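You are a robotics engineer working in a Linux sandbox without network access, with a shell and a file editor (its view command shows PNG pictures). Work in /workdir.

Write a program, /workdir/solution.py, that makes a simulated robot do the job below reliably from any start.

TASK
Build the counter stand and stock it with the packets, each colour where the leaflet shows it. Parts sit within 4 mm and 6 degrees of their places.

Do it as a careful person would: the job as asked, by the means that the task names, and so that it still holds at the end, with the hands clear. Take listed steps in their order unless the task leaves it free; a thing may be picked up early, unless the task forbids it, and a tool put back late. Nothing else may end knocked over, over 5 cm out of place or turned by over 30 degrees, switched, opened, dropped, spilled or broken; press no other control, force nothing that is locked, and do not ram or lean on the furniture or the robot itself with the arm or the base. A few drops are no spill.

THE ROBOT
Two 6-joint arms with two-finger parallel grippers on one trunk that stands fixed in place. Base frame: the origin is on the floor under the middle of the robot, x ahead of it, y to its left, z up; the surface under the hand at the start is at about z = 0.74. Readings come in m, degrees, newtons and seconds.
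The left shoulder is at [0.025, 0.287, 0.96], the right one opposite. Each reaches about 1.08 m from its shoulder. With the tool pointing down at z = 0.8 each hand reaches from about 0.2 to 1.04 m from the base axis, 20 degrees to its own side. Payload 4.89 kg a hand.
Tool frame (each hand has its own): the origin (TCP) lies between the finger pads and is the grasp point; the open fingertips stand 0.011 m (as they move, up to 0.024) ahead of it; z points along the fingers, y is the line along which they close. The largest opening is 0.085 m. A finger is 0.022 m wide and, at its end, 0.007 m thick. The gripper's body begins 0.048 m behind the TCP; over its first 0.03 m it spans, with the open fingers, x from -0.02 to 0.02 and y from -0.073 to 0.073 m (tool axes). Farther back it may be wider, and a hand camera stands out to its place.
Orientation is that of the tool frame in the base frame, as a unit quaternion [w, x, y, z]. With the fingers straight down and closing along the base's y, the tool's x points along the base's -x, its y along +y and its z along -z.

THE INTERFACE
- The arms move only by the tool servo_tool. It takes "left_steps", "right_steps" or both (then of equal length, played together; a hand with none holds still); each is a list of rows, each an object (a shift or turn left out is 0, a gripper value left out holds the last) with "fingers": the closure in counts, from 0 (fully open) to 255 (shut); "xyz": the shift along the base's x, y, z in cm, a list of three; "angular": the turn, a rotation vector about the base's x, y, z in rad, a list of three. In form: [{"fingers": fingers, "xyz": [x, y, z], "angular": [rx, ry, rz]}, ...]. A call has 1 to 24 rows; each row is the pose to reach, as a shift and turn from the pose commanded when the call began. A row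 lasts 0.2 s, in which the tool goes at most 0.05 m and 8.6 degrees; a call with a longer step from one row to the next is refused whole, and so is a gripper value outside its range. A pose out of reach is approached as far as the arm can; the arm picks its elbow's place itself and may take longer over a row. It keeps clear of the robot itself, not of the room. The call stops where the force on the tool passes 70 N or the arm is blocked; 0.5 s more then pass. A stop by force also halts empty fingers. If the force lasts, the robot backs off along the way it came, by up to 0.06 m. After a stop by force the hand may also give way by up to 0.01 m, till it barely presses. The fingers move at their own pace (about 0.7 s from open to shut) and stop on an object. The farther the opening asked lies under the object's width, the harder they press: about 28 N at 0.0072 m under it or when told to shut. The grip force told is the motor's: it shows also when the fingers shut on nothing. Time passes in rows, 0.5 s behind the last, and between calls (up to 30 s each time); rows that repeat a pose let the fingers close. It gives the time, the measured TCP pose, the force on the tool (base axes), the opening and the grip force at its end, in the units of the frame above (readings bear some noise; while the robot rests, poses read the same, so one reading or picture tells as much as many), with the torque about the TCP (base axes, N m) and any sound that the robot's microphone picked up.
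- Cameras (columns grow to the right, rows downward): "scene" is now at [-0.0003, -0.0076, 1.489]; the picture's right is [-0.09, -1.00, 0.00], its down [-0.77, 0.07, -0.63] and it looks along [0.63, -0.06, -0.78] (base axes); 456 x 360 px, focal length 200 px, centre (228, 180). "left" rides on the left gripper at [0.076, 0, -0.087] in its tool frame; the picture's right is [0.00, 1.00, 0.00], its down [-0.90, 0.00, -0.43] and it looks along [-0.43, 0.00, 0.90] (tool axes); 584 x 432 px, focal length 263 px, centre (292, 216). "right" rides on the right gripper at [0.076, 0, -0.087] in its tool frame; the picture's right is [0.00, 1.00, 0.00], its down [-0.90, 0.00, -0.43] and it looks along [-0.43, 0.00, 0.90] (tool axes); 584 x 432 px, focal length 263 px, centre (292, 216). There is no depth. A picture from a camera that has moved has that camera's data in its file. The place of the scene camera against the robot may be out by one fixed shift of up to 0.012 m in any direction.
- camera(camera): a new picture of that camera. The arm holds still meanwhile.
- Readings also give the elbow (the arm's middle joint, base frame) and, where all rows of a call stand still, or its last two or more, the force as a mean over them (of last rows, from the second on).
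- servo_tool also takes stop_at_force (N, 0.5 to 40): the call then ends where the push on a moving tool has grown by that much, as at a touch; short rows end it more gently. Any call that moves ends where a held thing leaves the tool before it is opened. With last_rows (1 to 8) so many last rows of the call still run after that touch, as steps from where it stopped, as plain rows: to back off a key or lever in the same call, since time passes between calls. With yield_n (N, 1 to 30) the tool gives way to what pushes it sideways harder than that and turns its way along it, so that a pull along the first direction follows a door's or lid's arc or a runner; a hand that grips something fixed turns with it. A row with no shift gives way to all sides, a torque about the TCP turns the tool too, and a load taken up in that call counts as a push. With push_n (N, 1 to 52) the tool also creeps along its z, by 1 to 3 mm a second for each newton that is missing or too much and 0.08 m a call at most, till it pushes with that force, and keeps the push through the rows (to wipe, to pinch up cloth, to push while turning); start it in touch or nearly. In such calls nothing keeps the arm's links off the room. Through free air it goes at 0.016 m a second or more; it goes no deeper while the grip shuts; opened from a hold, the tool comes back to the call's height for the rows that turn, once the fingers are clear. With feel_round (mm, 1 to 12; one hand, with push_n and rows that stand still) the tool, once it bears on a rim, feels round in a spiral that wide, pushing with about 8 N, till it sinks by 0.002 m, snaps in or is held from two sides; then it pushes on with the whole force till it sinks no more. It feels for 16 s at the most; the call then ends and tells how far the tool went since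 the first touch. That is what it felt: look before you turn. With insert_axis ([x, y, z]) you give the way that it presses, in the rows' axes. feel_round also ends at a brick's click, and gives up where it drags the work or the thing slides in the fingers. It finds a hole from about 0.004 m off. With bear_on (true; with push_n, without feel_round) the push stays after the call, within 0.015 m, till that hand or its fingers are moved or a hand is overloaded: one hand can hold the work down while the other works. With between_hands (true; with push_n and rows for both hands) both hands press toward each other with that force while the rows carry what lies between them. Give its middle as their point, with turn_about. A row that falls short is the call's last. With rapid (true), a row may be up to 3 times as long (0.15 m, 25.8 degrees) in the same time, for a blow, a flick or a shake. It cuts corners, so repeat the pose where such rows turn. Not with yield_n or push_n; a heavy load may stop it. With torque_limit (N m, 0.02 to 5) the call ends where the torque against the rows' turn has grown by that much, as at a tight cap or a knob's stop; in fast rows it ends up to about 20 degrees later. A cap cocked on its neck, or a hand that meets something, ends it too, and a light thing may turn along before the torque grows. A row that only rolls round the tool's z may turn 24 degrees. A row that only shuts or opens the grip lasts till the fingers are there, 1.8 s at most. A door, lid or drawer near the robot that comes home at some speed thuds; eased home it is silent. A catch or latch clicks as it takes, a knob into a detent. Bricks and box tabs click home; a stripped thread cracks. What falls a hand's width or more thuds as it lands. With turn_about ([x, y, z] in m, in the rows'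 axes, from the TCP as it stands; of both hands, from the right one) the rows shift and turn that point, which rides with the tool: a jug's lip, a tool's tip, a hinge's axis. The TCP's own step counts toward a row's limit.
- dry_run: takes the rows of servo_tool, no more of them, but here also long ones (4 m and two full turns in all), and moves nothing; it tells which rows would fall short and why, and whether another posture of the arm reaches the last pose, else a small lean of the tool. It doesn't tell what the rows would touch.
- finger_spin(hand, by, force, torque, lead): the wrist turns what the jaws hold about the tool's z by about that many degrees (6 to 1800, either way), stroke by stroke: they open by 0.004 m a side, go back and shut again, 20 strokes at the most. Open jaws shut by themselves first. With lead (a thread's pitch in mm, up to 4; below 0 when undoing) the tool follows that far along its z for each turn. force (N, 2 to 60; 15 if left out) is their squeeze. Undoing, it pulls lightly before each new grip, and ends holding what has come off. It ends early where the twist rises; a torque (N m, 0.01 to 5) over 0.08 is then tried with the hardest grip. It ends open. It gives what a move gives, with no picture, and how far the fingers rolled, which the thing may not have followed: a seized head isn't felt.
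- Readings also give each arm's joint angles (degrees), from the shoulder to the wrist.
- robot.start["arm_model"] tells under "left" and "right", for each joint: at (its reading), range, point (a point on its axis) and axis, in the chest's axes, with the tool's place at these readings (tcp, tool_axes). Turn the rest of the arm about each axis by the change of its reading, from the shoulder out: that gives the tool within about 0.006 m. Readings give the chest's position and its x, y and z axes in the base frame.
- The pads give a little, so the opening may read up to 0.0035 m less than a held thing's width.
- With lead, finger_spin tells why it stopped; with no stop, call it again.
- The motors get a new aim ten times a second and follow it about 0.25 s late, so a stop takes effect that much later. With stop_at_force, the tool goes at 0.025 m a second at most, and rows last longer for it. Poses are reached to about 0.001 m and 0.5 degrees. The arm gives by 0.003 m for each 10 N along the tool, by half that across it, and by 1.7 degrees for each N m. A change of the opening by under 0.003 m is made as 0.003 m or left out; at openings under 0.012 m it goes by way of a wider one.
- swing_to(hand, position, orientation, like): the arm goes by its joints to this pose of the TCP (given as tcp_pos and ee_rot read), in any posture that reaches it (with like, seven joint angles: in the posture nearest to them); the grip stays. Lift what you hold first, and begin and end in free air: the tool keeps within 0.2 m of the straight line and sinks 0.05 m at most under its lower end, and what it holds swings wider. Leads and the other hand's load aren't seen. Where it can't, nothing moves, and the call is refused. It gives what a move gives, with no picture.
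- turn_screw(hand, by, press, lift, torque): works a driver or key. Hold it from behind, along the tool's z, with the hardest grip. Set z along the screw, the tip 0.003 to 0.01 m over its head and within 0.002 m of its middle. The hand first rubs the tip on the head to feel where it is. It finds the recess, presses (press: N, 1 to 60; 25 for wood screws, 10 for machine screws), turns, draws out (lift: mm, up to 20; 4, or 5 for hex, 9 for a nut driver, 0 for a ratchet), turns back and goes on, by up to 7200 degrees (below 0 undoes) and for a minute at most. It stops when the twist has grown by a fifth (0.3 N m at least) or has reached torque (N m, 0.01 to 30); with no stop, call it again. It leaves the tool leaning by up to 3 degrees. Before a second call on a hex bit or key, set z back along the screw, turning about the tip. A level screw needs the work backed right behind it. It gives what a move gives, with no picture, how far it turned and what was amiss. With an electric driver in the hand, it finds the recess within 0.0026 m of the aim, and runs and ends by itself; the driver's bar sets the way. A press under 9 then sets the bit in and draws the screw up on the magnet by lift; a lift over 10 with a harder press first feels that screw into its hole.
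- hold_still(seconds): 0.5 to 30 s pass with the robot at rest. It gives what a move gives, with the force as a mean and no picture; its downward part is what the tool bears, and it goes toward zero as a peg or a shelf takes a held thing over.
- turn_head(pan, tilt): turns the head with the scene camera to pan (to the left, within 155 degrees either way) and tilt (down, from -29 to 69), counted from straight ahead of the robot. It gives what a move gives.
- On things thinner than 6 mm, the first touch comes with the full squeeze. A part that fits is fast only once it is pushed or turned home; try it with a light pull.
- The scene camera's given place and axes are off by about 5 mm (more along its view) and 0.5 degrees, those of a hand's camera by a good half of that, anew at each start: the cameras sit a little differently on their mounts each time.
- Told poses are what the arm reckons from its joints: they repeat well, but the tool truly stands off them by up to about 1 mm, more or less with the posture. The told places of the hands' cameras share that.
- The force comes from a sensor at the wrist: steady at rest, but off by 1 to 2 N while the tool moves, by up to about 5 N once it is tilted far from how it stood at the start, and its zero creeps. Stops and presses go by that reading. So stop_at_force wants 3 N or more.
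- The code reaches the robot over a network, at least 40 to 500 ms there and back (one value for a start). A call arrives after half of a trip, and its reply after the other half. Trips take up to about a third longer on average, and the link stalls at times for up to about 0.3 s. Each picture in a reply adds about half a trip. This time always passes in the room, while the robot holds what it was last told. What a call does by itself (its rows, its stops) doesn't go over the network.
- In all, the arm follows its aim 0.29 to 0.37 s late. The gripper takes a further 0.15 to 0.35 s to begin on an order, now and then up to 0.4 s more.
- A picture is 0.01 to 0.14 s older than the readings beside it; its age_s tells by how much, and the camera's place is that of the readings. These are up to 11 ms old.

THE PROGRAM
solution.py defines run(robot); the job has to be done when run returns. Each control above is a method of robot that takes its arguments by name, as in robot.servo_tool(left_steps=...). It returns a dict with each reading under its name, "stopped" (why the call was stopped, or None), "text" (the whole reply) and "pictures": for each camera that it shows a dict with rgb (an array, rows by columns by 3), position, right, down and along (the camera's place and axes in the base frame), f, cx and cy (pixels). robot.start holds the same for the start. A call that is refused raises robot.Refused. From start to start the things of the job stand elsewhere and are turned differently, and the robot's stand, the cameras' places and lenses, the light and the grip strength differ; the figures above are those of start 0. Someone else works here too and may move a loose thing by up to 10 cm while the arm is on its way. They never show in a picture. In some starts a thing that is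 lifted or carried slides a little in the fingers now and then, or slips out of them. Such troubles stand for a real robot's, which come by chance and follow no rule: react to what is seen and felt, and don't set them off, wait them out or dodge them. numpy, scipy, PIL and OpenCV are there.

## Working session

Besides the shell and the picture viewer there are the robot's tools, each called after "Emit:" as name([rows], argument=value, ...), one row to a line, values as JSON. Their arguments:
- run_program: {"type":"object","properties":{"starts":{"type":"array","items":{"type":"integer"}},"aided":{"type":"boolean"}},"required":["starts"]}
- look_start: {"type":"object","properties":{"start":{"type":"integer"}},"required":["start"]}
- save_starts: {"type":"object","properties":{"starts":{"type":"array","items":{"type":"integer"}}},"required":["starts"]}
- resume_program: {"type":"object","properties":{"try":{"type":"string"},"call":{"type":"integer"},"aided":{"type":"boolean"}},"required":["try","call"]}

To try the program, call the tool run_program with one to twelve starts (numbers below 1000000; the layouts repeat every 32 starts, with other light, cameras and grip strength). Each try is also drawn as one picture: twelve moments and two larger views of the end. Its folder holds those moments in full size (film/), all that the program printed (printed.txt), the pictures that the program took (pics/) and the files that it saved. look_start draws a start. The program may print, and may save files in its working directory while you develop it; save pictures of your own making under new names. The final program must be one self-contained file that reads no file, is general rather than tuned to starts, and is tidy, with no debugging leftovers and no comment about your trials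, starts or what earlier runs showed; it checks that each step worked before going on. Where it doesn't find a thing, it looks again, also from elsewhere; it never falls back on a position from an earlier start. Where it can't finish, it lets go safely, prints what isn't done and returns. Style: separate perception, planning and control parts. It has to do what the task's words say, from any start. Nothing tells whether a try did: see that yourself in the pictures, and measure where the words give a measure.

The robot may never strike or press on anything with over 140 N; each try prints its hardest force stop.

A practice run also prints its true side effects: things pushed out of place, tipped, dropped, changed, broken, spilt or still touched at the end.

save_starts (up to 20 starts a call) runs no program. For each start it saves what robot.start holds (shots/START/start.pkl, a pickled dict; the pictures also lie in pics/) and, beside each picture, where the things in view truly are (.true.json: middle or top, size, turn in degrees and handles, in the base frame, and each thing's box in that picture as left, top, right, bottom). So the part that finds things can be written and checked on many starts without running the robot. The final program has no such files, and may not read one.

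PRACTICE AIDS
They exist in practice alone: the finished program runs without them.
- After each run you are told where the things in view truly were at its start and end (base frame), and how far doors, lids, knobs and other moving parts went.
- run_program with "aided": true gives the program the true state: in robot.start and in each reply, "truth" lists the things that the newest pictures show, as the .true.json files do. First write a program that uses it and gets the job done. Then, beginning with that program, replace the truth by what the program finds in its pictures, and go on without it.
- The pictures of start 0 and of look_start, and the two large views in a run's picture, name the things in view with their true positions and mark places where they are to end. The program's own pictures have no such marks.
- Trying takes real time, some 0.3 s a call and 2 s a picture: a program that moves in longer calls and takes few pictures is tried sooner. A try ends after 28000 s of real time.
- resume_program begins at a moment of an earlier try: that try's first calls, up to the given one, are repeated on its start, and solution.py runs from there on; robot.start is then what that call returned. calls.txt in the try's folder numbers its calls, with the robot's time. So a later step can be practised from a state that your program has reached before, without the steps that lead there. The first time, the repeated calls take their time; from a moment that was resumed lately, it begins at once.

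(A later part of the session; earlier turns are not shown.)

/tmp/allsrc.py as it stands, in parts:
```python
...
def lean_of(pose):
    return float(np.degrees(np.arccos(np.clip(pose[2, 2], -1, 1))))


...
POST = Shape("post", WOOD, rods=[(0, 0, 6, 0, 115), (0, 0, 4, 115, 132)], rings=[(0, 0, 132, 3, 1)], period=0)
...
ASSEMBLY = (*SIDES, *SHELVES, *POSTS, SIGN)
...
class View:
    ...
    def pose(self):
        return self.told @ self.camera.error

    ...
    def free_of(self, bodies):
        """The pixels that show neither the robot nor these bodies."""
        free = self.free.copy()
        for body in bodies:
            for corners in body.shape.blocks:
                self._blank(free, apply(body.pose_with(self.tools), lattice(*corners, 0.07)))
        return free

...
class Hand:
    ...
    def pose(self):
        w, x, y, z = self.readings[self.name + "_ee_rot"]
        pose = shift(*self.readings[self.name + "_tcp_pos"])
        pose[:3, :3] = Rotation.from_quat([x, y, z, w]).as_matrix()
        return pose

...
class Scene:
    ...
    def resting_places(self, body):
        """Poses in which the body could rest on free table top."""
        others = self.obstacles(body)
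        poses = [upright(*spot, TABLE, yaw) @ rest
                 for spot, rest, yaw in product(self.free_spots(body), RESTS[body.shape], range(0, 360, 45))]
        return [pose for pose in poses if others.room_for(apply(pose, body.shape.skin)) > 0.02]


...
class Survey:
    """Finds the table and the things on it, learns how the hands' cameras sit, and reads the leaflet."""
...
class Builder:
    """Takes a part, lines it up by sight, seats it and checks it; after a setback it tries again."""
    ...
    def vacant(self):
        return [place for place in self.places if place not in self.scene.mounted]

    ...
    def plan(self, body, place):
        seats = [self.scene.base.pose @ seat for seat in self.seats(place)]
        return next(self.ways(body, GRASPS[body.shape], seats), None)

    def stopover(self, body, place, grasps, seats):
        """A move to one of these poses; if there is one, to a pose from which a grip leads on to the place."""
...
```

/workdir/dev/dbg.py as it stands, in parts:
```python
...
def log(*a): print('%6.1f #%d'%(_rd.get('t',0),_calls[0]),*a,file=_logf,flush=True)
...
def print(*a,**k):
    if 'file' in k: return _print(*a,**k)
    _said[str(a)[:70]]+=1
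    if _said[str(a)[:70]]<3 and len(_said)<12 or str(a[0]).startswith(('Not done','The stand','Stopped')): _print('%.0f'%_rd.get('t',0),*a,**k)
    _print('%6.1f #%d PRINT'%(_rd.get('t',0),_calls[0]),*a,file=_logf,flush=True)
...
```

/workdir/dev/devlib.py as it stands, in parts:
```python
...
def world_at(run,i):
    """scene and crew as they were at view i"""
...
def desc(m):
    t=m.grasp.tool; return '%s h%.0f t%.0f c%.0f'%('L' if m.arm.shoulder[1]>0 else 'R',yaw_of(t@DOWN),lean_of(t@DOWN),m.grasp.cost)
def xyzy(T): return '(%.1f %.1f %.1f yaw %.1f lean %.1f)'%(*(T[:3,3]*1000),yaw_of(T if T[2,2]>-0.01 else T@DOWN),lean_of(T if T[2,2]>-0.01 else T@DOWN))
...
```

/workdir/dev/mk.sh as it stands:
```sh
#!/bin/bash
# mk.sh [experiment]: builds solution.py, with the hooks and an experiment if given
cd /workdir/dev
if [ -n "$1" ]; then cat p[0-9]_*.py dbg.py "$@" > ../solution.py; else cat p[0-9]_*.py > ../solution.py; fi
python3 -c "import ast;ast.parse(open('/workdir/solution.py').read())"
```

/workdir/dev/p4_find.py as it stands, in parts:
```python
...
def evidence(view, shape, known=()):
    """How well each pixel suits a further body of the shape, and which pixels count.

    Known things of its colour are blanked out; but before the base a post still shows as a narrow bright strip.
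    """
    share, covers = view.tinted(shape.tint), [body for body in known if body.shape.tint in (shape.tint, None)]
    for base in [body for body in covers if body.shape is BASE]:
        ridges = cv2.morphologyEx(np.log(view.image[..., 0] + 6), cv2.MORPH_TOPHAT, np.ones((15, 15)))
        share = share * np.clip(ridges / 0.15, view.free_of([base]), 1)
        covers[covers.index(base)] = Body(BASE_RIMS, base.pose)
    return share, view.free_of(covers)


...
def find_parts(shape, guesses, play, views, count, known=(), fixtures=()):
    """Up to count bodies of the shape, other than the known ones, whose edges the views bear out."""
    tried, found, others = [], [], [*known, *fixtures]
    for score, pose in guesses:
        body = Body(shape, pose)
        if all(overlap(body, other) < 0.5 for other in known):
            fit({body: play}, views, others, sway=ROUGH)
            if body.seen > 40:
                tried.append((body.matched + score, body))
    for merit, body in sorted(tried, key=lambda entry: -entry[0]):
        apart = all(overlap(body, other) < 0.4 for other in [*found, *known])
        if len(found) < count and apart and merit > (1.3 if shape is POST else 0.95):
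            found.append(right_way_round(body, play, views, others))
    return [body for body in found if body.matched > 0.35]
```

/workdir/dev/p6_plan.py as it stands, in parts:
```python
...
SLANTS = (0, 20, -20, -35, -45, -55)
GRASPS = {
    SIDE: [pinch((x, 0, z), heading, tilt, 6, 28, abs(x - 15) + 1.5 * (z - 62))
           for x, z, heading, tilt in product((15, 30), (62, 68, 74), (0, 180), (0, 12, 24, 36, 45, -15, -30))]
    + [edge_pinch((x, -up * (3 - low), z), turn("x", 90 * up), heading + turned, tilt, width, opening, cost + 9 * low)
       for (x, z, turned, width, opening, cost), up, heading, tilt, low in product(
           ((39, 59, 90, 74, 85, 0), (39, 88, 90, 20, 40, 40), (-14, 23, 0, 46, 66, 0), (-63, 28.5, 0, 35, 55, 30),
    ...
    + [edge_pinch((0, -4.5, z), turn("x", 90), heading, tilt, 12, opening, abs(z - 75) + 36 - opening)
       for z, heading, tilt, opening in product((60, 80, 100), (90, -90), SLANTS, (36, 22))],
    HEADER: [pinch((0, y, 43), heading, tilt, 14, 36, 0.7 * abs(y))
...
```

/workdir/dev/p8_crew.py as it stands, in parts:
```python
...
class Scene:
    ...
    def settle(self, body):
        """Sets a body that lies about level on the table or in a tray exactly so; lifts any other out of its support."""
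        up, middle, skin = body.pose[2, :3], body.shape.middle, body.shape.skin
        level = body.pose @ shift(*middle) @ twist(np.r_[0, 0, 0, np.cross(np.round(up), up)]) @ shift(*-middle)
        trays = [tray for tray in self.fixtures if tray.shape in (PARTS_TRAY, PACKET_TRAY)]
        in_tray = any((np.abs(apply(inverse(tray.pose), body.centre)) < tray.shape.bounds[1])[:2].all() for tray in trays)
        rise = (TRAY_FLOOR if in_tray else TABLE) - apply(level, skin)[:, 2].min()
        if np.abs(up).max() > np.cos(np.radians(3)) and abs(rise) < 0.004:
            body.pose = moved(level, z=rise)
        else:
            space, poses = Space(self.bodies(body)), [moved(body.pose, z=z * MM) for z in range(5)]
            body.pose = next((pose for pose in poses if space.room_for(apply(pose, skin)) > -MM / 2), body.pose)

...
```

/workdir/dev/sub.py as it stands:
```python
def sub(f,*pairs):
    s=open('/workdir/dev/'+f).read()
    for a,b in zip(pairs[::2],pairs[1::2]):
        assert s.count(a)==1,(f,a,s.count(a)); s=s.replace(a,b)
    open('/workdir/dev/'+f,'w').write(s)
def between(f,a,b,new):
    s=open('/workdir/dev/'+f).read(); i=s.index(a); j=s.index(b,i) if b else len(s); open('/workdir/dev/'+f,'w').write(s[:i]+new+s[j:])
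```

```bash
cd /workdir/dev; cat > t.py <<'E'
exec(open('/workdir/dev/sub.py').read())
sub('p4_find.py','''        ridges = cv2.morphologyEx(np.log(view.image[..., 0] + 6), cv2.MORPH_TOPHAT, np.ones((15, 15)))
        share = share * np.clip(ridges / 0.15, view.free_of([base]), 1)
''','''        width = int(0.0125 * view.focal / np.linalg.norm(view.pose[:3, 3] - base.centre)) | 1
        ridges = cv2.morphologyEx(np.log(view.image[..., 0] + 6), cv2.MORPH_TOPHAT, np.ones((width, width)))
        share = share * np.clip(ridges / 0.07, view.free_of([base]), 1)
''','merit > (1.3 if','merit > (1.23 if')
sub('p6_plan.py','product((60, 80, 100), (90, -90), SLANTS, (36, 22))','product((10, 35, 60, 80, 100), (90, -90), SLANTS, (36, 22))')
E
python3 t.py; cat > t.py <<'E'
exec(open('/workdir/dev/devlib.py').read())
for run,i in (('027:112',71),('027:107',69),('027:107',150)):
    scene,crew,v=world_at(run,i); B=Builder(crew,Survey(crew)); B.places=ASSEMBLY
    body=[b for b in scene.loose if b.shape is POST and lean_of(b.pose)>20][0]; print(run,xyzy(body.pose),[t['centre'] for t in v.truth if 'post' in t['name']])
    pl=B.vacant[0]; m=B.plan(body,pl); print(' direct',m and desc(m))
    t=time.time(); m=B.stopover(body,pl,GRASPS[POST],scene.resting_places(body)); print(' relay',m and (desc(m),m.grasp.tool[:3,3]*1000,xyzy(m.seat)),time.time()-t)
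E
python3 t.py
```

```text
027:112 (718.6 -287.9 765.8 yaw -178.5 lean 81.9) [[0.718, 0.287, 0.81], [0.72, -0.354, 0.756]]
 direct None
 relay ('R h-90 t55 c218', array([ 0.  , 21.22, 14.58]), '(315.3 -118.3 745.4 yaw 45.0 lean 90.0)') 2.4612646102905273
027:107 (833.8 -308.5 736.7 yaw 4.5 lean 77.0) [[0.771, 0.222, 0.81], [0.838, -0.373, 0.757]]
 direct None
 relay None 0.6098203659057617
027:107 (832.7 -307.5 744.8 yaw 4.7 lean 79.5) [[0.775, -0.299, 0.82], [0.839, -0.373, 0.756]]
 direct None
 relay ('R h90 t70 c199', array([ 0.  , 21.53,  7.77]), '(411.9 -139.0 745.4 yaw 0.0 lean 90.0)') 0.8848028182983398
```

```bash
cd /workdir/dev; python3 - <<'E'
exec(open('/workdir/dev/sub.py').read())
sub('p8_crew.py','for z in range(5)]','for z in range(10)]')
E
./mk.sh e_post.py
```

```text
(no output)
```

Emit:
run_program(starts=[108,111,107,112,113], aided=true)

```text
start 108: the program ran to its end; ended at 899 s after 479 calls; force stops 0; side effects: none; picture: runs/030_start108/film.png
truly, at the start (base frame, m): stand base middle [0.758, -0.059, 0.761], turned -92.0 degrees; stepped side middle [0.733, 0.392, 0.791], turned -91.0 degrees; pocket shelf middle [0.791, 0.267, 0.751], turned -1.0 degrees; sign post middle [0.883, 0.39, 0.81], turned -91.0 degrees; stepped side middle [0.732, 0.352, 0.791], turned -91.0 degrees; pocket shelf middle [0.789, 0.164, 0.751], turned -1.0 degrees; sign post middle [0.882, 0.35, 0.81], turned -91.0 degrees; header sign middle [0.905, -0.365, 0.774], turned -90.0 degrees; shop packet middle [0.5, -0.436, 0.749], turned -156.0 degrees; shop packet middle [0.829, -0.28, 0.753], turned -90.0 degrees; shop packet middle [0.665, -0.365, 0.753], turned -85.0 degrees; shop packet middle [0.747, -0.45, 0.753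], turned -95.0 degrees; shop packet middle [0.665, -0.28, 0.753], turned -90.0 degrees; shop packet middle [0.747, -0.365, 0.753], turned -85.0 degrees; shop packet middle [0.747, -0.28, 0.753], turned -90.0 degrees; shop packet middle [0.829, -0.365, 0.753], turned -85.0 degrees
truly, at the end (base frame, m): stand base middle [0.758, -0.059, 0.761], turned -92.0 degrees; stepped side middle [0.785, 0.058, 0.79], turned -92.0 degrees; pocket shelf middle [0.821, -0.06, 0.831], turned -92.0 degrees; sign post middle [0.881, 0.023, 0.82], turned -107.0 degrees; stepped side middle [0.779, -0.176, 0.79], turned -92.0 degrees; pocket shelf middle [0.743, -0.058, 0.796], turned 88.0 degrees; sign post middle [0.876, -0.148, 0.821], turned 89.0 degrees; header sign middle [0.879, -0.063, 0.899], turned -91.0 degrees; shop packet middle [0.829, -0.28, 0.753], turned -90.0 degrees; shop packet middle [0.665, -0.365, 0.753], turned -85.0 degrees; shop packet middle [0.665, -0.28, 0.753], turned -90.0 degrees; shop packet middle [0.747, -0.365, 0.753], turned -85.0 degrees; shop packet middle [0.829, -0.45, 0.753], turned -95.0 degrees; shop packet middle [0.747, -0.28, 0.753], turned -90.0 degrees; shop packet middle [0.829, -0.365, 0.753], turned -85.0 degrees; napkin middle [1.007, -0.025, 0.761], its own corners [[1.115, -0.065, 0.741], [1.066, 0.037, 0.741], [1.04, 0.049, 0.741], [0.883, -0.118, 0.755]], 26% lying open
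287 right post: the post slipped out of the left hand
677 left post: the post slipped out of the left hand
899 Stopped: enough.
899 Not done: packets

start 111: the program ran to its end; ended at 1621 s after 812 calls; force stops 0; side effects: none; picture: runs/030_start111/film.png
truly, at the start (base frame, m): stand base middle [0.663, -0.027, 0.761], turned -90.0 degrees; stepped side middle [0.618, 0.423, 0.791], turned -89.0 degrees; pocket shelf middle [0.679, 0.3, 0.751], turned 1.0 degrees; sign post middle [0.768, 0.425, 0.81], turned -89.0 degrees; stepped side middle [0.618, 0.383, 0.791], turned -89.0 degrees; pocket shelf middle [0.68, 0.197, 0.751], turned 1.0 degrees; sign post middle [0.768, 0.385, 0.81], turned -89.0 degrees; header sign middle [0.805, -0.315, 0.774], turned -90.0 degrees; shop packet middle [0.479, -0.445, 0.751], turned -40.0 degrees; shop packet middle [0.715, -0.22, 0.753], turned 1.0 degrees; shop packet middle [0.382, -0.316, 0.749], turned 132.0 degrees; shop packet middle [0.647, -0.4, 0.753], turned -95.0 degrees; shop packet middle [0.468, -0.22, 0.749], turned -4.0 degrees; shop packet middle [0.647, -0.315, 0.753], turned -85.0 degrees; shop packet middle [0.729, -0.4, 0.753], turned -95.0 degrees; shop packet middle [0.621, -0.229, 0.753], turned -1.0 degrees
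truly, at the end (base frame, m): stand base middle [0.663, -0.026, 0.761], turned -90.0 degrees; stepped side middle [0.685, 0.091, 0.79], turned -89.0 degrees; pocket shelf middle [0.725, -0.025, 0.831], turned -90.0 degrees; sign post middle [0.783, 0.059, 0.82], turned 46.0 degrees; stepped side middle [0.687, -0.143, 0.79], turned -89.0 degrees; pocket shelf middle [0.646, -0.026, 0.796], turned 90.0 degrees; sign post middle [0.784, -0.111, 0.82], turned 135.0 degrees; header sign middle [0.825, -0.222, 0.77], turned -91.0 degrees; shop packet middle [0.479, -0.445, 0.751], turned -40.0 degrees; shop packet middle [0.715, -0.22, 0.753], turned 1.0 degrees; shop packet middle [0.382, -0.316, 0.749], turned 132.0 degrees; shop packet middle [0.647, -0.4, 0.753], turned -95.0 degrees; shop packet middle [0.468, -0.22, 0.749], turned -4.0 degrees; shop packet middle [0.647, -0.315, 0.753], turned -85.0 degrees; shop packet middle [0.729, -0.4, 0.753], turned -95.0 degrees; shop packet middle [0.621, -0.229, 0.753], turned -1.0 degrees
290 right post: the post slipped out of the left hand
664 upper shelf: it does not sit right
966 left post: the post slipped out of the left hand
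1421 header: the header slipped out of the right hand
1484 header: the fingers can't get at the header
1492 header: the fingers can't get at the header
1621 Not done: header, packets

start 107: the program ran to its end; ended at 915 s after 392 calls; force stops 0; side effects: none; picture: runs/030_start107/film.png
truly, at the start (base frame, m): stand base middle [0.655, -0.215, 0.761], turned -90.0 degrees; stepped side middle [0.621, 0.226, 0.791], turned -91.0 degrees; pocket shelf middle [0.66, 0.116, 0.751], turned 173.0 degrees; sign post middle [0.77, 0.222, 0.81], turned -91.0 degrees; stepped side middle [0.62, 0.186, 0.791], turned -91.0 degrees; pocket shelf middle [0.675, -0.002, 0.751], turned -1.0 degrees; sign post middle [0.769, 0.182, 0.81], turned -91.0 degrees; header sign middle [0.805, -0.515, 0.774], turned -90.0 degrees; shop packet middle [0.55, -0.418, 0.753], turned 96.0 degrees; shop packet middle [0.729, -0.429, 0.753], turned -90.0 degrees; shop packet middle [0.555, -0.604, 0.753], turned -137.0 degrees; shop packet middle [0.647, -0.599, 0.753], turned -95.0 degrees; shop packet middle [0.423, -0.497, 0.749], turned -169.0 degrees; shop packet middle [0.647, -0.514, 0.753], turned -85.0 degrees; shop packet middle [0.729, -0.599, 0.753], turned -95.0 degrees; shop packet middle [0.647, -0.429, 0.753], turned -90.0 degrees
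truly, at the end (base frame, m): stand base middle [0.655, -0.215, 0.761], turned -90.0 degrees; stepped side middle [0.678, -0.098, 0.79], turned -90.0 degrees; pocket shelf middle [0.717, -0.214, 0.831], turned 90.0 degrees; sign post middle [0.775, -0.299, 0.82], turned -123.0 degrees; stepped side middle [0.678, -0.331, 0.79], turned -90.0 degrees; pocket shelf middle [0.639, -0.215, 0.796], turned -90.0 degrees; sign post middle [0.775, -0.13, 0.82], turned -27.0 degrees; header sign middle [0.775, -0.215, 0.899], turned -90.0 degrees; shop packet middle [0.55, -0.418, 0.753], turned 96.0 degrees; shop packet middle [0.729, -0.429, 0.753], turned -90.0 degrees; shop packet middle [0.647, -0.599, 0.753], turned -95.0 degrees; shop packet middle [0.423, -0.497, 0.749], turned -169.0 degrees; shop packet middle [0.647, -0.514, 0.753], turned -85.0 degrees; shop packet middle [0.729, -0.599, 0.753], turned -95.0 degrees; shop packet middle [0.647, -0.429, 0.753], turned -90.0 degrees; shop packet middle [0.729, -0.514, 0.753], turned -85.0 degrees
359 right post: the post slipped out of the right hand
532 right post: no clear way for the left hand
580 right post: no clear way for the left hand
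718 left post: the post slipped out of the left hand
914 Stopped: enough.
914 Not done: packets

start 112: the program ran to its end; ended at 993 s after 492 calls; force stops 0; side effects: none; picture: runs/030_start112/film.png
truly, at the start (base frame, m): stand base middle [0.605, -0.154, 0.761], turned -90.0 degrees; stepped side middle [0.568, 0.288, 0.791], turned -90.0 degrees; pocket shelf middle [0.627, 0.164, 0.751], turned 0.0 degrees; sign post middle [0.718, 0.287, 0.81], turned -90.0 degrees; stepped side middle [0.568, 0.248, 0.791], turned -90.0 degrees; pocket shelf middle [0.626, 0.061, 0.751], turned 0.0 degrees; sign post middle [0.718, 0.247, 0.81], turned -90.0 degrees; header sign middle [0.755, -0.465, 0.774], turned -90.0 degrees; shop packet middle [0.429, -0.459, 0.75], turned -72.0 degrees; shop packet middle [0.679, -0.379, 0.753], turned -90.0 degrees; shop packet middle [0.321, -0.54, 0.749], turned -136.0 degrees; shop packet middle [0.597, -0.549, 0.753], turned -95.0 degrees; shop packet middle [0.515, -0.411, 0.753], turned 101.0 degrees; shop packet middle [0.597, -0.464, 0.753], turned -85.0 degrees; shop packet middle [0.679, -0.549, 0.753], turned -95.0 degrees; shop packet middle [0.597, -0.379, 0.753], turned -90.0 degrees
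truly, at the end (base frame, m): stand base middle [0.604, -0.154, 0.761], turned -89.0 degrees; stepped side middle [0.625, -0.037, 0.79], turned -89.0 degrees; pocket shelf middle [0.666, -0.154, 0.831], turned -89.0 degrees; sign post middle [0.722, -0.068, 0.82], turned -134.0 degrees; stepped side middle [0.629, -0.271, 0.79], turned -89.0 degrees; pocket shelf middle [0.588, -0.155, 0.796], turned -89.0 degrees; sign post middle [0.724, -0.238, 0.82], turned 76.0 degrees; header sign middle [0.723, -0.153, 0.899], turned -89.0 degrees; shop packet middle [0.429, -0.459, 0.75], turned -72.0 degrees; shop packet middle [0.679, -0.379, 0.753], turned -90.0 degrees; shop packet middle [0.321, -0.54, 0.749], turned -136.0 degrees; shop packet middle [0.597, -0.549, 0.753], turned -95.0 degrees; shop packet middle [0.515, -0.411, 0.753], turned 101.0 degrees; shop packet middle [0.597, -0.464, 0.753], turned -85.0 degrees; shop packet middle [0.679, -0.549, 0.753], turned -95.0 degrees; shop packet middle [0.597, -0.379, 0.753], turned -90.0 degrees
317 right post: the post slipped out of the right hand
734 left post: the post slipped out of the left hand
812 left post: the fingers met something at the post
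993 Stopped: enough.
993 Not done: packets

start 113: the program ran to its end; ended at 1856 s after 973 calls; force stops 0; side effects: gift napkin was pushed out of place; picture: runs/030_start113/film.png
truly, at the start (base frame, m): stand base middle [0.714, -0.015, 0.761], turned -90.0 degrees; stepped side middle [0.66, 0.437, 0.791], turned -90.0 degrees; pocket shelf middle [0.72, 0.313, 0.751], turned 0.0 degrees; stepped side middle [0.66, 0.397, 0.791], turned -90.0 degrees; pocket shelf middle [0.72, 0.21, 0.751], turned 0.0 degrees; sign post middle [0.81, 0.397, 0.81], turned -90.0 degrees; header sign middle [0.855, -0.315, 0.774], turned -90.0 degrees; shop packet middle [0.608, -0.483, 0.75], turned 103.0 degrees; shop packet middle [0.779, -0.23, 0.753], turned -90.0 degrees; shop packet middle [0.454, -0.371, 0.749], turned 69.0 degrees; shop packet middle [0.707, -0.413, 0.753], turned 179.0 degrees; shop packet middle [0.615, -0.23, 0.753], turned -90.0 degrees; shop packet middle [0.697, -0.315, 0.753], turned -85.0 degrees; shop packet middle [0.794, -0.415, 0.753], turned -20.0 degrees; shop packet middle [0.697, -0.23, 0.753], turned -90.0 degrees; shop packet middle [0.779, -0.315, 0.753], turned -85.0 degrees
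truly, at the end (base frame, m): stand base middle [0.407, -0.106, 0.761], turned -60.0 degrees; stepped side middle [0.367, 0.006, 0.79], turned -60.0 degrees; pocket shelf middle [0.46, -0.076, 0.831], turned -60.0 degrees; sign post middle [0.603, 0.009, 0.752], turned -116.0 degrees; stepped side middle [0.485, -0.196, 0.79], turned -60.0 degrees; pocket shelf middle [0.393, -0.115, 0.796], turned 120.0 degrees; sign post middle [0.553, -0.119, 0.82], turned 136.0 degrees; header sign middle [0.855, -0.315, 0.774], turned -90.0 degrees; shop packet middle [0.608, -0.484, 0.75], turned 99.0 degrees; shop packet middle [0.778, -0.23, 0.753], turned -90.0 degrees; shop packet middle [0.454, -0.371, 0.749], turned 69.0 degrees; shop packet middle [0.708, -0.414, 0.753], turned 179.0 degrees; shop packet middle [0.614, -0.232, 0.753], turned -90.0 degrees; shop packet middle [0.697, -0.316, 0.753], turned -85.0 degrees; shop packet middle [0.794, -0.415, 0.753], turned -20.0 degrees; shop packet middle [0.696, -0.231, 0.753], turned -90.0 degrees
300 right post: the post slipped out of the left hand
505 left post: the post slipped out of the left hand
631 left post: the post has slid too far in the fingers
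731 left post: the base is not where it was
920 left post: the post has slid too far in the fingers
1027 left post: it missed its seat
1132 right side: the post was not found
1327 right side: the post was not found
1856 Not done: right side, left side, lower shelf, upper shelf, right post, left post, header, packets
```

```bash
cd /workdir/dev; wc -l p*.py; ls /workdir/runs | tail -8; cat mk.sh; cat dbg.py; cat e_post.py
```

```text
    93 p1_geometry.py
   281 p2_shapes.py
   358 p3_fit.py
   202 p4_find.py
   121 p4_packets.py
    81 p5_kin.py
   237 p6_plan.py
   104 p7_hand.py
   212 p8_crew.py
   186 p9_a_survey.py
   484 p9_b_handle.py
  2359 total
029_start162
029_start163
029_start164
030_start107
030_start108
030_start111
030_start112
030_start113
#!/bin/bash
# mk.sh [experiment]: builds solution.py, with the hooks and an experiment if given
cd /workdir/dev
if [ -n "$1" ]; then cat p[0-9]_*.py dbg.py "$@" > ../solution.py; else cat p[0-9]_*.py > ../solution.py; fi
python3 -c "import ast;ast.parse(open('/workdir/solution.py').read())"


# ---- development hooks
import pickle as _pk, time as _time, traceback as _tb
np.set_printoptions(precision=2,suppress=True,linewidth=200)
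_n=[0]; _calls=[0]; _logf=open('log.txt','w'); _rd={}
def log(*a): print('%6.1f #%d'%(_rd.get('t',0),_calls[0]),*a,file=_logf,flush=True)
def mmdeg(T):
    v=untwist(T); return np.r_[v[:3]*1000,np.degrees(v[3:])]
def xyzy(T): return '(%.1f %.1f %.1f yaw %.1f lean %.1f)'%(*(T[:3,3]*1000),yaw_of(T if T[2,2]>-0.01 else T@DOWN),lean_of(T if T[2,2]>-0.01 else T@DOWN))
class _Robot:
    def __init__(s,r):
        s.r=r; s.start=dict(r.start); s.last=None; s.Refused=r.Refused
        if 'arm_model' not in s.start: s.start['arm_model']=_AM
    def __getattr__(s,k):
        f=getattr(s.r,k)
        def g(**kw):
            _calls[0]+=1; s.last=f(**kw)
            if 't' in s.last: _rd['t']=s.last['t']
            return s.last
        return g
_ci=Crew.__init__
def _ci2(self,robot,scene): _ci(self,_Robot(robot),scene)
Crew.__init__=_ci2
def _bodies(scene):
    L=scene.bodies()
    names={id(b):k.name for k,b in scene.mounted.items()}
    return [dict(shape=[k for k,v in globals().items() if v is b.shape and k.isupper()] or [b.shape.blocks],pose=b.pose,parent=b.parent is not None,holder=b.holder,place=names.get(id(b)),colour=b.shape.name) for b in L]
_look=Crew.look
def _look2(self,hand):
    v=_look(self,hand); r=self.robot.last; o=self.other(hand)
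    p=dict(r['pictures'][hand.name])
    _pk.dump(dict(p=p,name=hand.name,tools=self.tools,opening=hand.opening,other=o.arm.spheres(o.pose,o.opening),error=hand.camera.error,truth=r.get('truth'),t=_rd.get('t'),bodies=_bodies(self.scene),corner=self.scene.corner),open('v%03d_%s.pkl'%(_n[0],hand.name),'wb'))
    v.number=_n[0]; v.truth=r.get('truth'); log('   view',_n[0],hand.name); _n[0]+=1
    return v
Crew.look=_look2
_play=Hand.play
def _play2(h,poses,fingers=None,**o):
    try: return _play(h,poses,fingers,**o)
    finally:
        extra=[l for l in h.readings['text'].split('\n') if not l.startswith(('t:','left_','right_','chest','head','left joints','right joints','truth'))]
        d=(h.pose[:3,3]-poses[-1][:3,3])*1000
        log(' ',h.name[0].upper(),len(poses),'f',fingers,o or '',xyzy(h.pose),'d',d,'F',np.array(h.readings[h.name+'_force']),*(['M',h.readings[h.name+'_ft_torque']] if o else []),'w %.1f'%(h.opening*1000),'g',h.readings[h.name+'_finger_force'],*extra)
Hand.play=_play2
_fit=fit; _quiet=[0]
def fit(fr,views,*a,**k):
    before={b:b.pose for b in fr}; t=_time.process_time(); _fit(fr,views,*a,**k)
    if _quiet[0]: return
    log('   fit',[getattr(v,'number','?') for v in views],'%.1fs'%(_time.process_time()-t),*[(c.name,mmdeg(c.error)) for c in k.get('cameras',())])
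    for b in [b for b in fr if len(fr)<4 or b.holder or b.parent is None or b.matched<.6 and b.seen>20 or max(abs(mmdeg(inverse(before[b])@b.pose)))>.7 or b is list(fr)[-1]]: log('      ',b.shape.name,b.holder or '',xyzy(b.pose),'by',mmdeg(inverse(before[b])@b.pose),'seen',b.seen,'m %.2f'%b.matched)
_fp=find_parts
def find_parts(shape,G,play,views,*a,**k):
    _quiet[0]+=1; t=_time.process_time()
    try: F=_fp(shape,G,play,views,*a,**k)
    finally: _quiet[0]-=1
    log('   find',shape.name,[getattr(v,'number','?') for v in views],'%.1fs'%(_time.process_time()-t),[(xyzy(b.pose),round(b.matched,2)) for b in F],'guesses',[round(float(g[0]),2) for g in G]); return F
_fw=fit_widely
def fit_widely(b,play,views,*a,**k):
    _quiet[0]+=1; t=_time.process_time(); p=b.pose
    try: _fw(b,play,views,*a,**k)
    finally: _quiet[0]-=1
    log('   wide',[getattr(v,'number','?') for v in views],'%.1fs'%(_time.process_time()-t),b.shape.name,b.holder or '',xyzy(b.pose),'by',mmdeg(inverse(p)@b.pose),'seen',b.seen,'m %.2f'%b.matched)
def _trace(cls,*names):
    for n in names:
        def w(f,n):
            def g(*a,**k):
                log(n.upper(),*[getattr(x,'name',None) or getattr(getattr(x,'shape',None),'name','') for x in a[1:]])
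                try: return f(*a,**k)
                except Exception as e: log('  !!',n,repr(e)); raise
            return g
        setattr(cls,n,w(getattr(cls,n),n))
for _c in ('Survey','Builder','Stocker'):
    if _c in globals(): _trace(globals()[_c],*[n for n,f in vars(globals()[_c]).items() if callable(f) and not isinstance(f,staticmethod) and n[0]!='_' and n not in ('seats','ways','tool_for','watch','next_place','way_home','slides','stopover','adopt','unload','approach','furnish','look_out','plan','squeeze','measure','lower','let_go','confirm','choose','in_the_way','clear_away','locate','examine_part','examine_packet')])
_trace(Crew,'park','withdraw')
_print=print; _said=Counter()
def print(*a,**k):
    if 'file' in k: return _print(*a,**k)
    _said[str(a)[:70]]+=1
    if _said[str(a)[:70]]<3 and len(_said)<12 or str(a[0]).startswith(('Not done','The stand','Stopped')): _print('%.0f'%_rd.get('t',0),*a,**k)
    _print('%6.1f #%d PRINT'%(_rd.get('t',0),_calls[0]),*a,file=_logf,flush=True)
_fpk=find_packets
def find_packets(shape,views,*a,**k):
    F=_fpk(shape,views,*a,**k); log('   find',shape.name,[getattr(v,'number','?') for v in views],[xyzy(b.pose) for b in F[:5]]); return F
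_fy=film_yaw
def film_yaw(b,vs):
    y=_fy(b,vs); log('   film yaw',y); return y
_AM={'left': {'at': [14.87, 7.41, 0.0, 99.16, 106.62, 89.96, 14.88], 'range': [[-170.0, 170.0], [-95.0, 112.0], [0.0, 0.0], [2.0, 164.0], [-66.0, 273.0], [-170.0, 170.0], [-175.0, 175.0]], 'point': [[0.06, 0.42, 0.0], [0.0246, 0.2866, 0.0], [0.0246, 0.2866, 0.0], [0.1112, 0.3992, 0.4215], [0.4743, 0.3027, 0.3097], [0.4417, 0.18, 0.3097], [0.5385, 0.1542, 0.2098]], 'axis': [[0.0, 0.0, -1.0], [0.2566, 0.9665, 0.0], [0.0, 0.0, 0.0], [0.2566, 0.9665, 0.0], [-0.2566, -0.9665, 0.0], [0.9665, -0.2566, 0.001], [-0.0008, 0.0009, 1.0]], 'slides': [False, False, False, False, False, False, False], 'tcp': [0.5386, 0.1541, 0.0677], 'tool_axes': [[-1.0, -0.0001, -0.0008], [-0.0001, 1.0, -0.0009], [0.0008, -0.0009, -1.0]]}, 'right': {'at': [-13.54, 0.81, 0.0, 98.01, 98.82, 89.99, -13.55], 'range': [[-170.0, 170.0], [-95.0, 112.0], [0.0, 0.0], [2.0, 164.0], [-66.0, 273.0], [-170.0, 170.0], [-175.0, 175.0]], 'point': [[0.06, -0.42, 0.0], [0.0923, -0.2858, 0.0], [0.0923, -0.2858, 0.0], [0.0675, -0.4146, 0.425], [0.4441, -0.5053, 0.3648], [0.4738, -0.3818, 0.3648], [0.571, -0.4052, 0.2648]], 'axis': [[0.0, 0.0, 1.0], [0.2341, 0.9722, 0.0], [0.0, 0.0, 0.0], [0.2341, 0.9722, 0.0], [-0.2341, -0.9722, 0.0], [-0.9722, 0.2341, 0.0], [0.0, 0.0002, -1.0]], 'slides': [False, False, False, False, False, False, False], 'tcp': [0.571, -0.4051, 0.1228], 'tool_axes': [[-1.0, -0.0002, 0.0], [-0.0002, 1.0, 0.0002], [0.0, 0.0002, -1.0]]}}
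_cs=Survey.check_stand
def _cs2(self):
    _cs(self); log('   STAND',*['%s %d/%.2f %s;'%(p.name,b.seen,b.matched,mmdeg(inverse(p.seat_like(b.pose))@b.pose).round(1).tolist()) for p,b in self.scene.mounted.items()])
Survey.check_stand=_cs2

import random as _random
_D=dict(armed=False,rng=None,todo=None)
_lu=Builder.line_up
def _lu2(self,target,depth):
    if _D['rng'] is None:
        r=_D['rng']=_random.Random(str(self.crew.robot.start['left_tcp_pos'])+str(self.crew.robot.start['pictures']['scene']['rgb'].sum()))
        _D['todo']={4,5}
    k=len(self.scene.mounted)
    if k in _D['todo']: _D['todo'].discard(k); _D['armed']=self.hand
    try: return _lu(self,target,depth)
    finally: _D['armed']=False
Builder.line_up=_lu2
def _servo(s,**kw):
    h=_D['armed']; key=h and h.name+'_steps'
    _calls[0]+=1
    if h and key in kw and len(kw[key])>7:
        _D['armed']=False; rows=kw[key]; k=_D['rng'].randrange(len(rows)//3,len(rows)-2)
        rows=[dict(r,**({'fingers':counts_for(h.opening+.02)} if i>=k else {})) for i,r in enumerate(rows[:k+4])]
        s.r.servo_tool(**{key:rows}); _calls[0]+=1
        s.last=s.r.servo_tool(**{key:[{'fingers':255 if h.load.shape not in PACKETS else 99}]}); s.last['stopped']='dropped on purpose'
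        log('DROP',h.load.shape.name)
    else: s.last=s.r.servo_tool(**kw)
    _rd['t']=s.last['t']
    return s.last
_Robot.servo_tool=_servo
def _enough(self): raise Setback('enough')
Survey.read_leaflet=_enough
```

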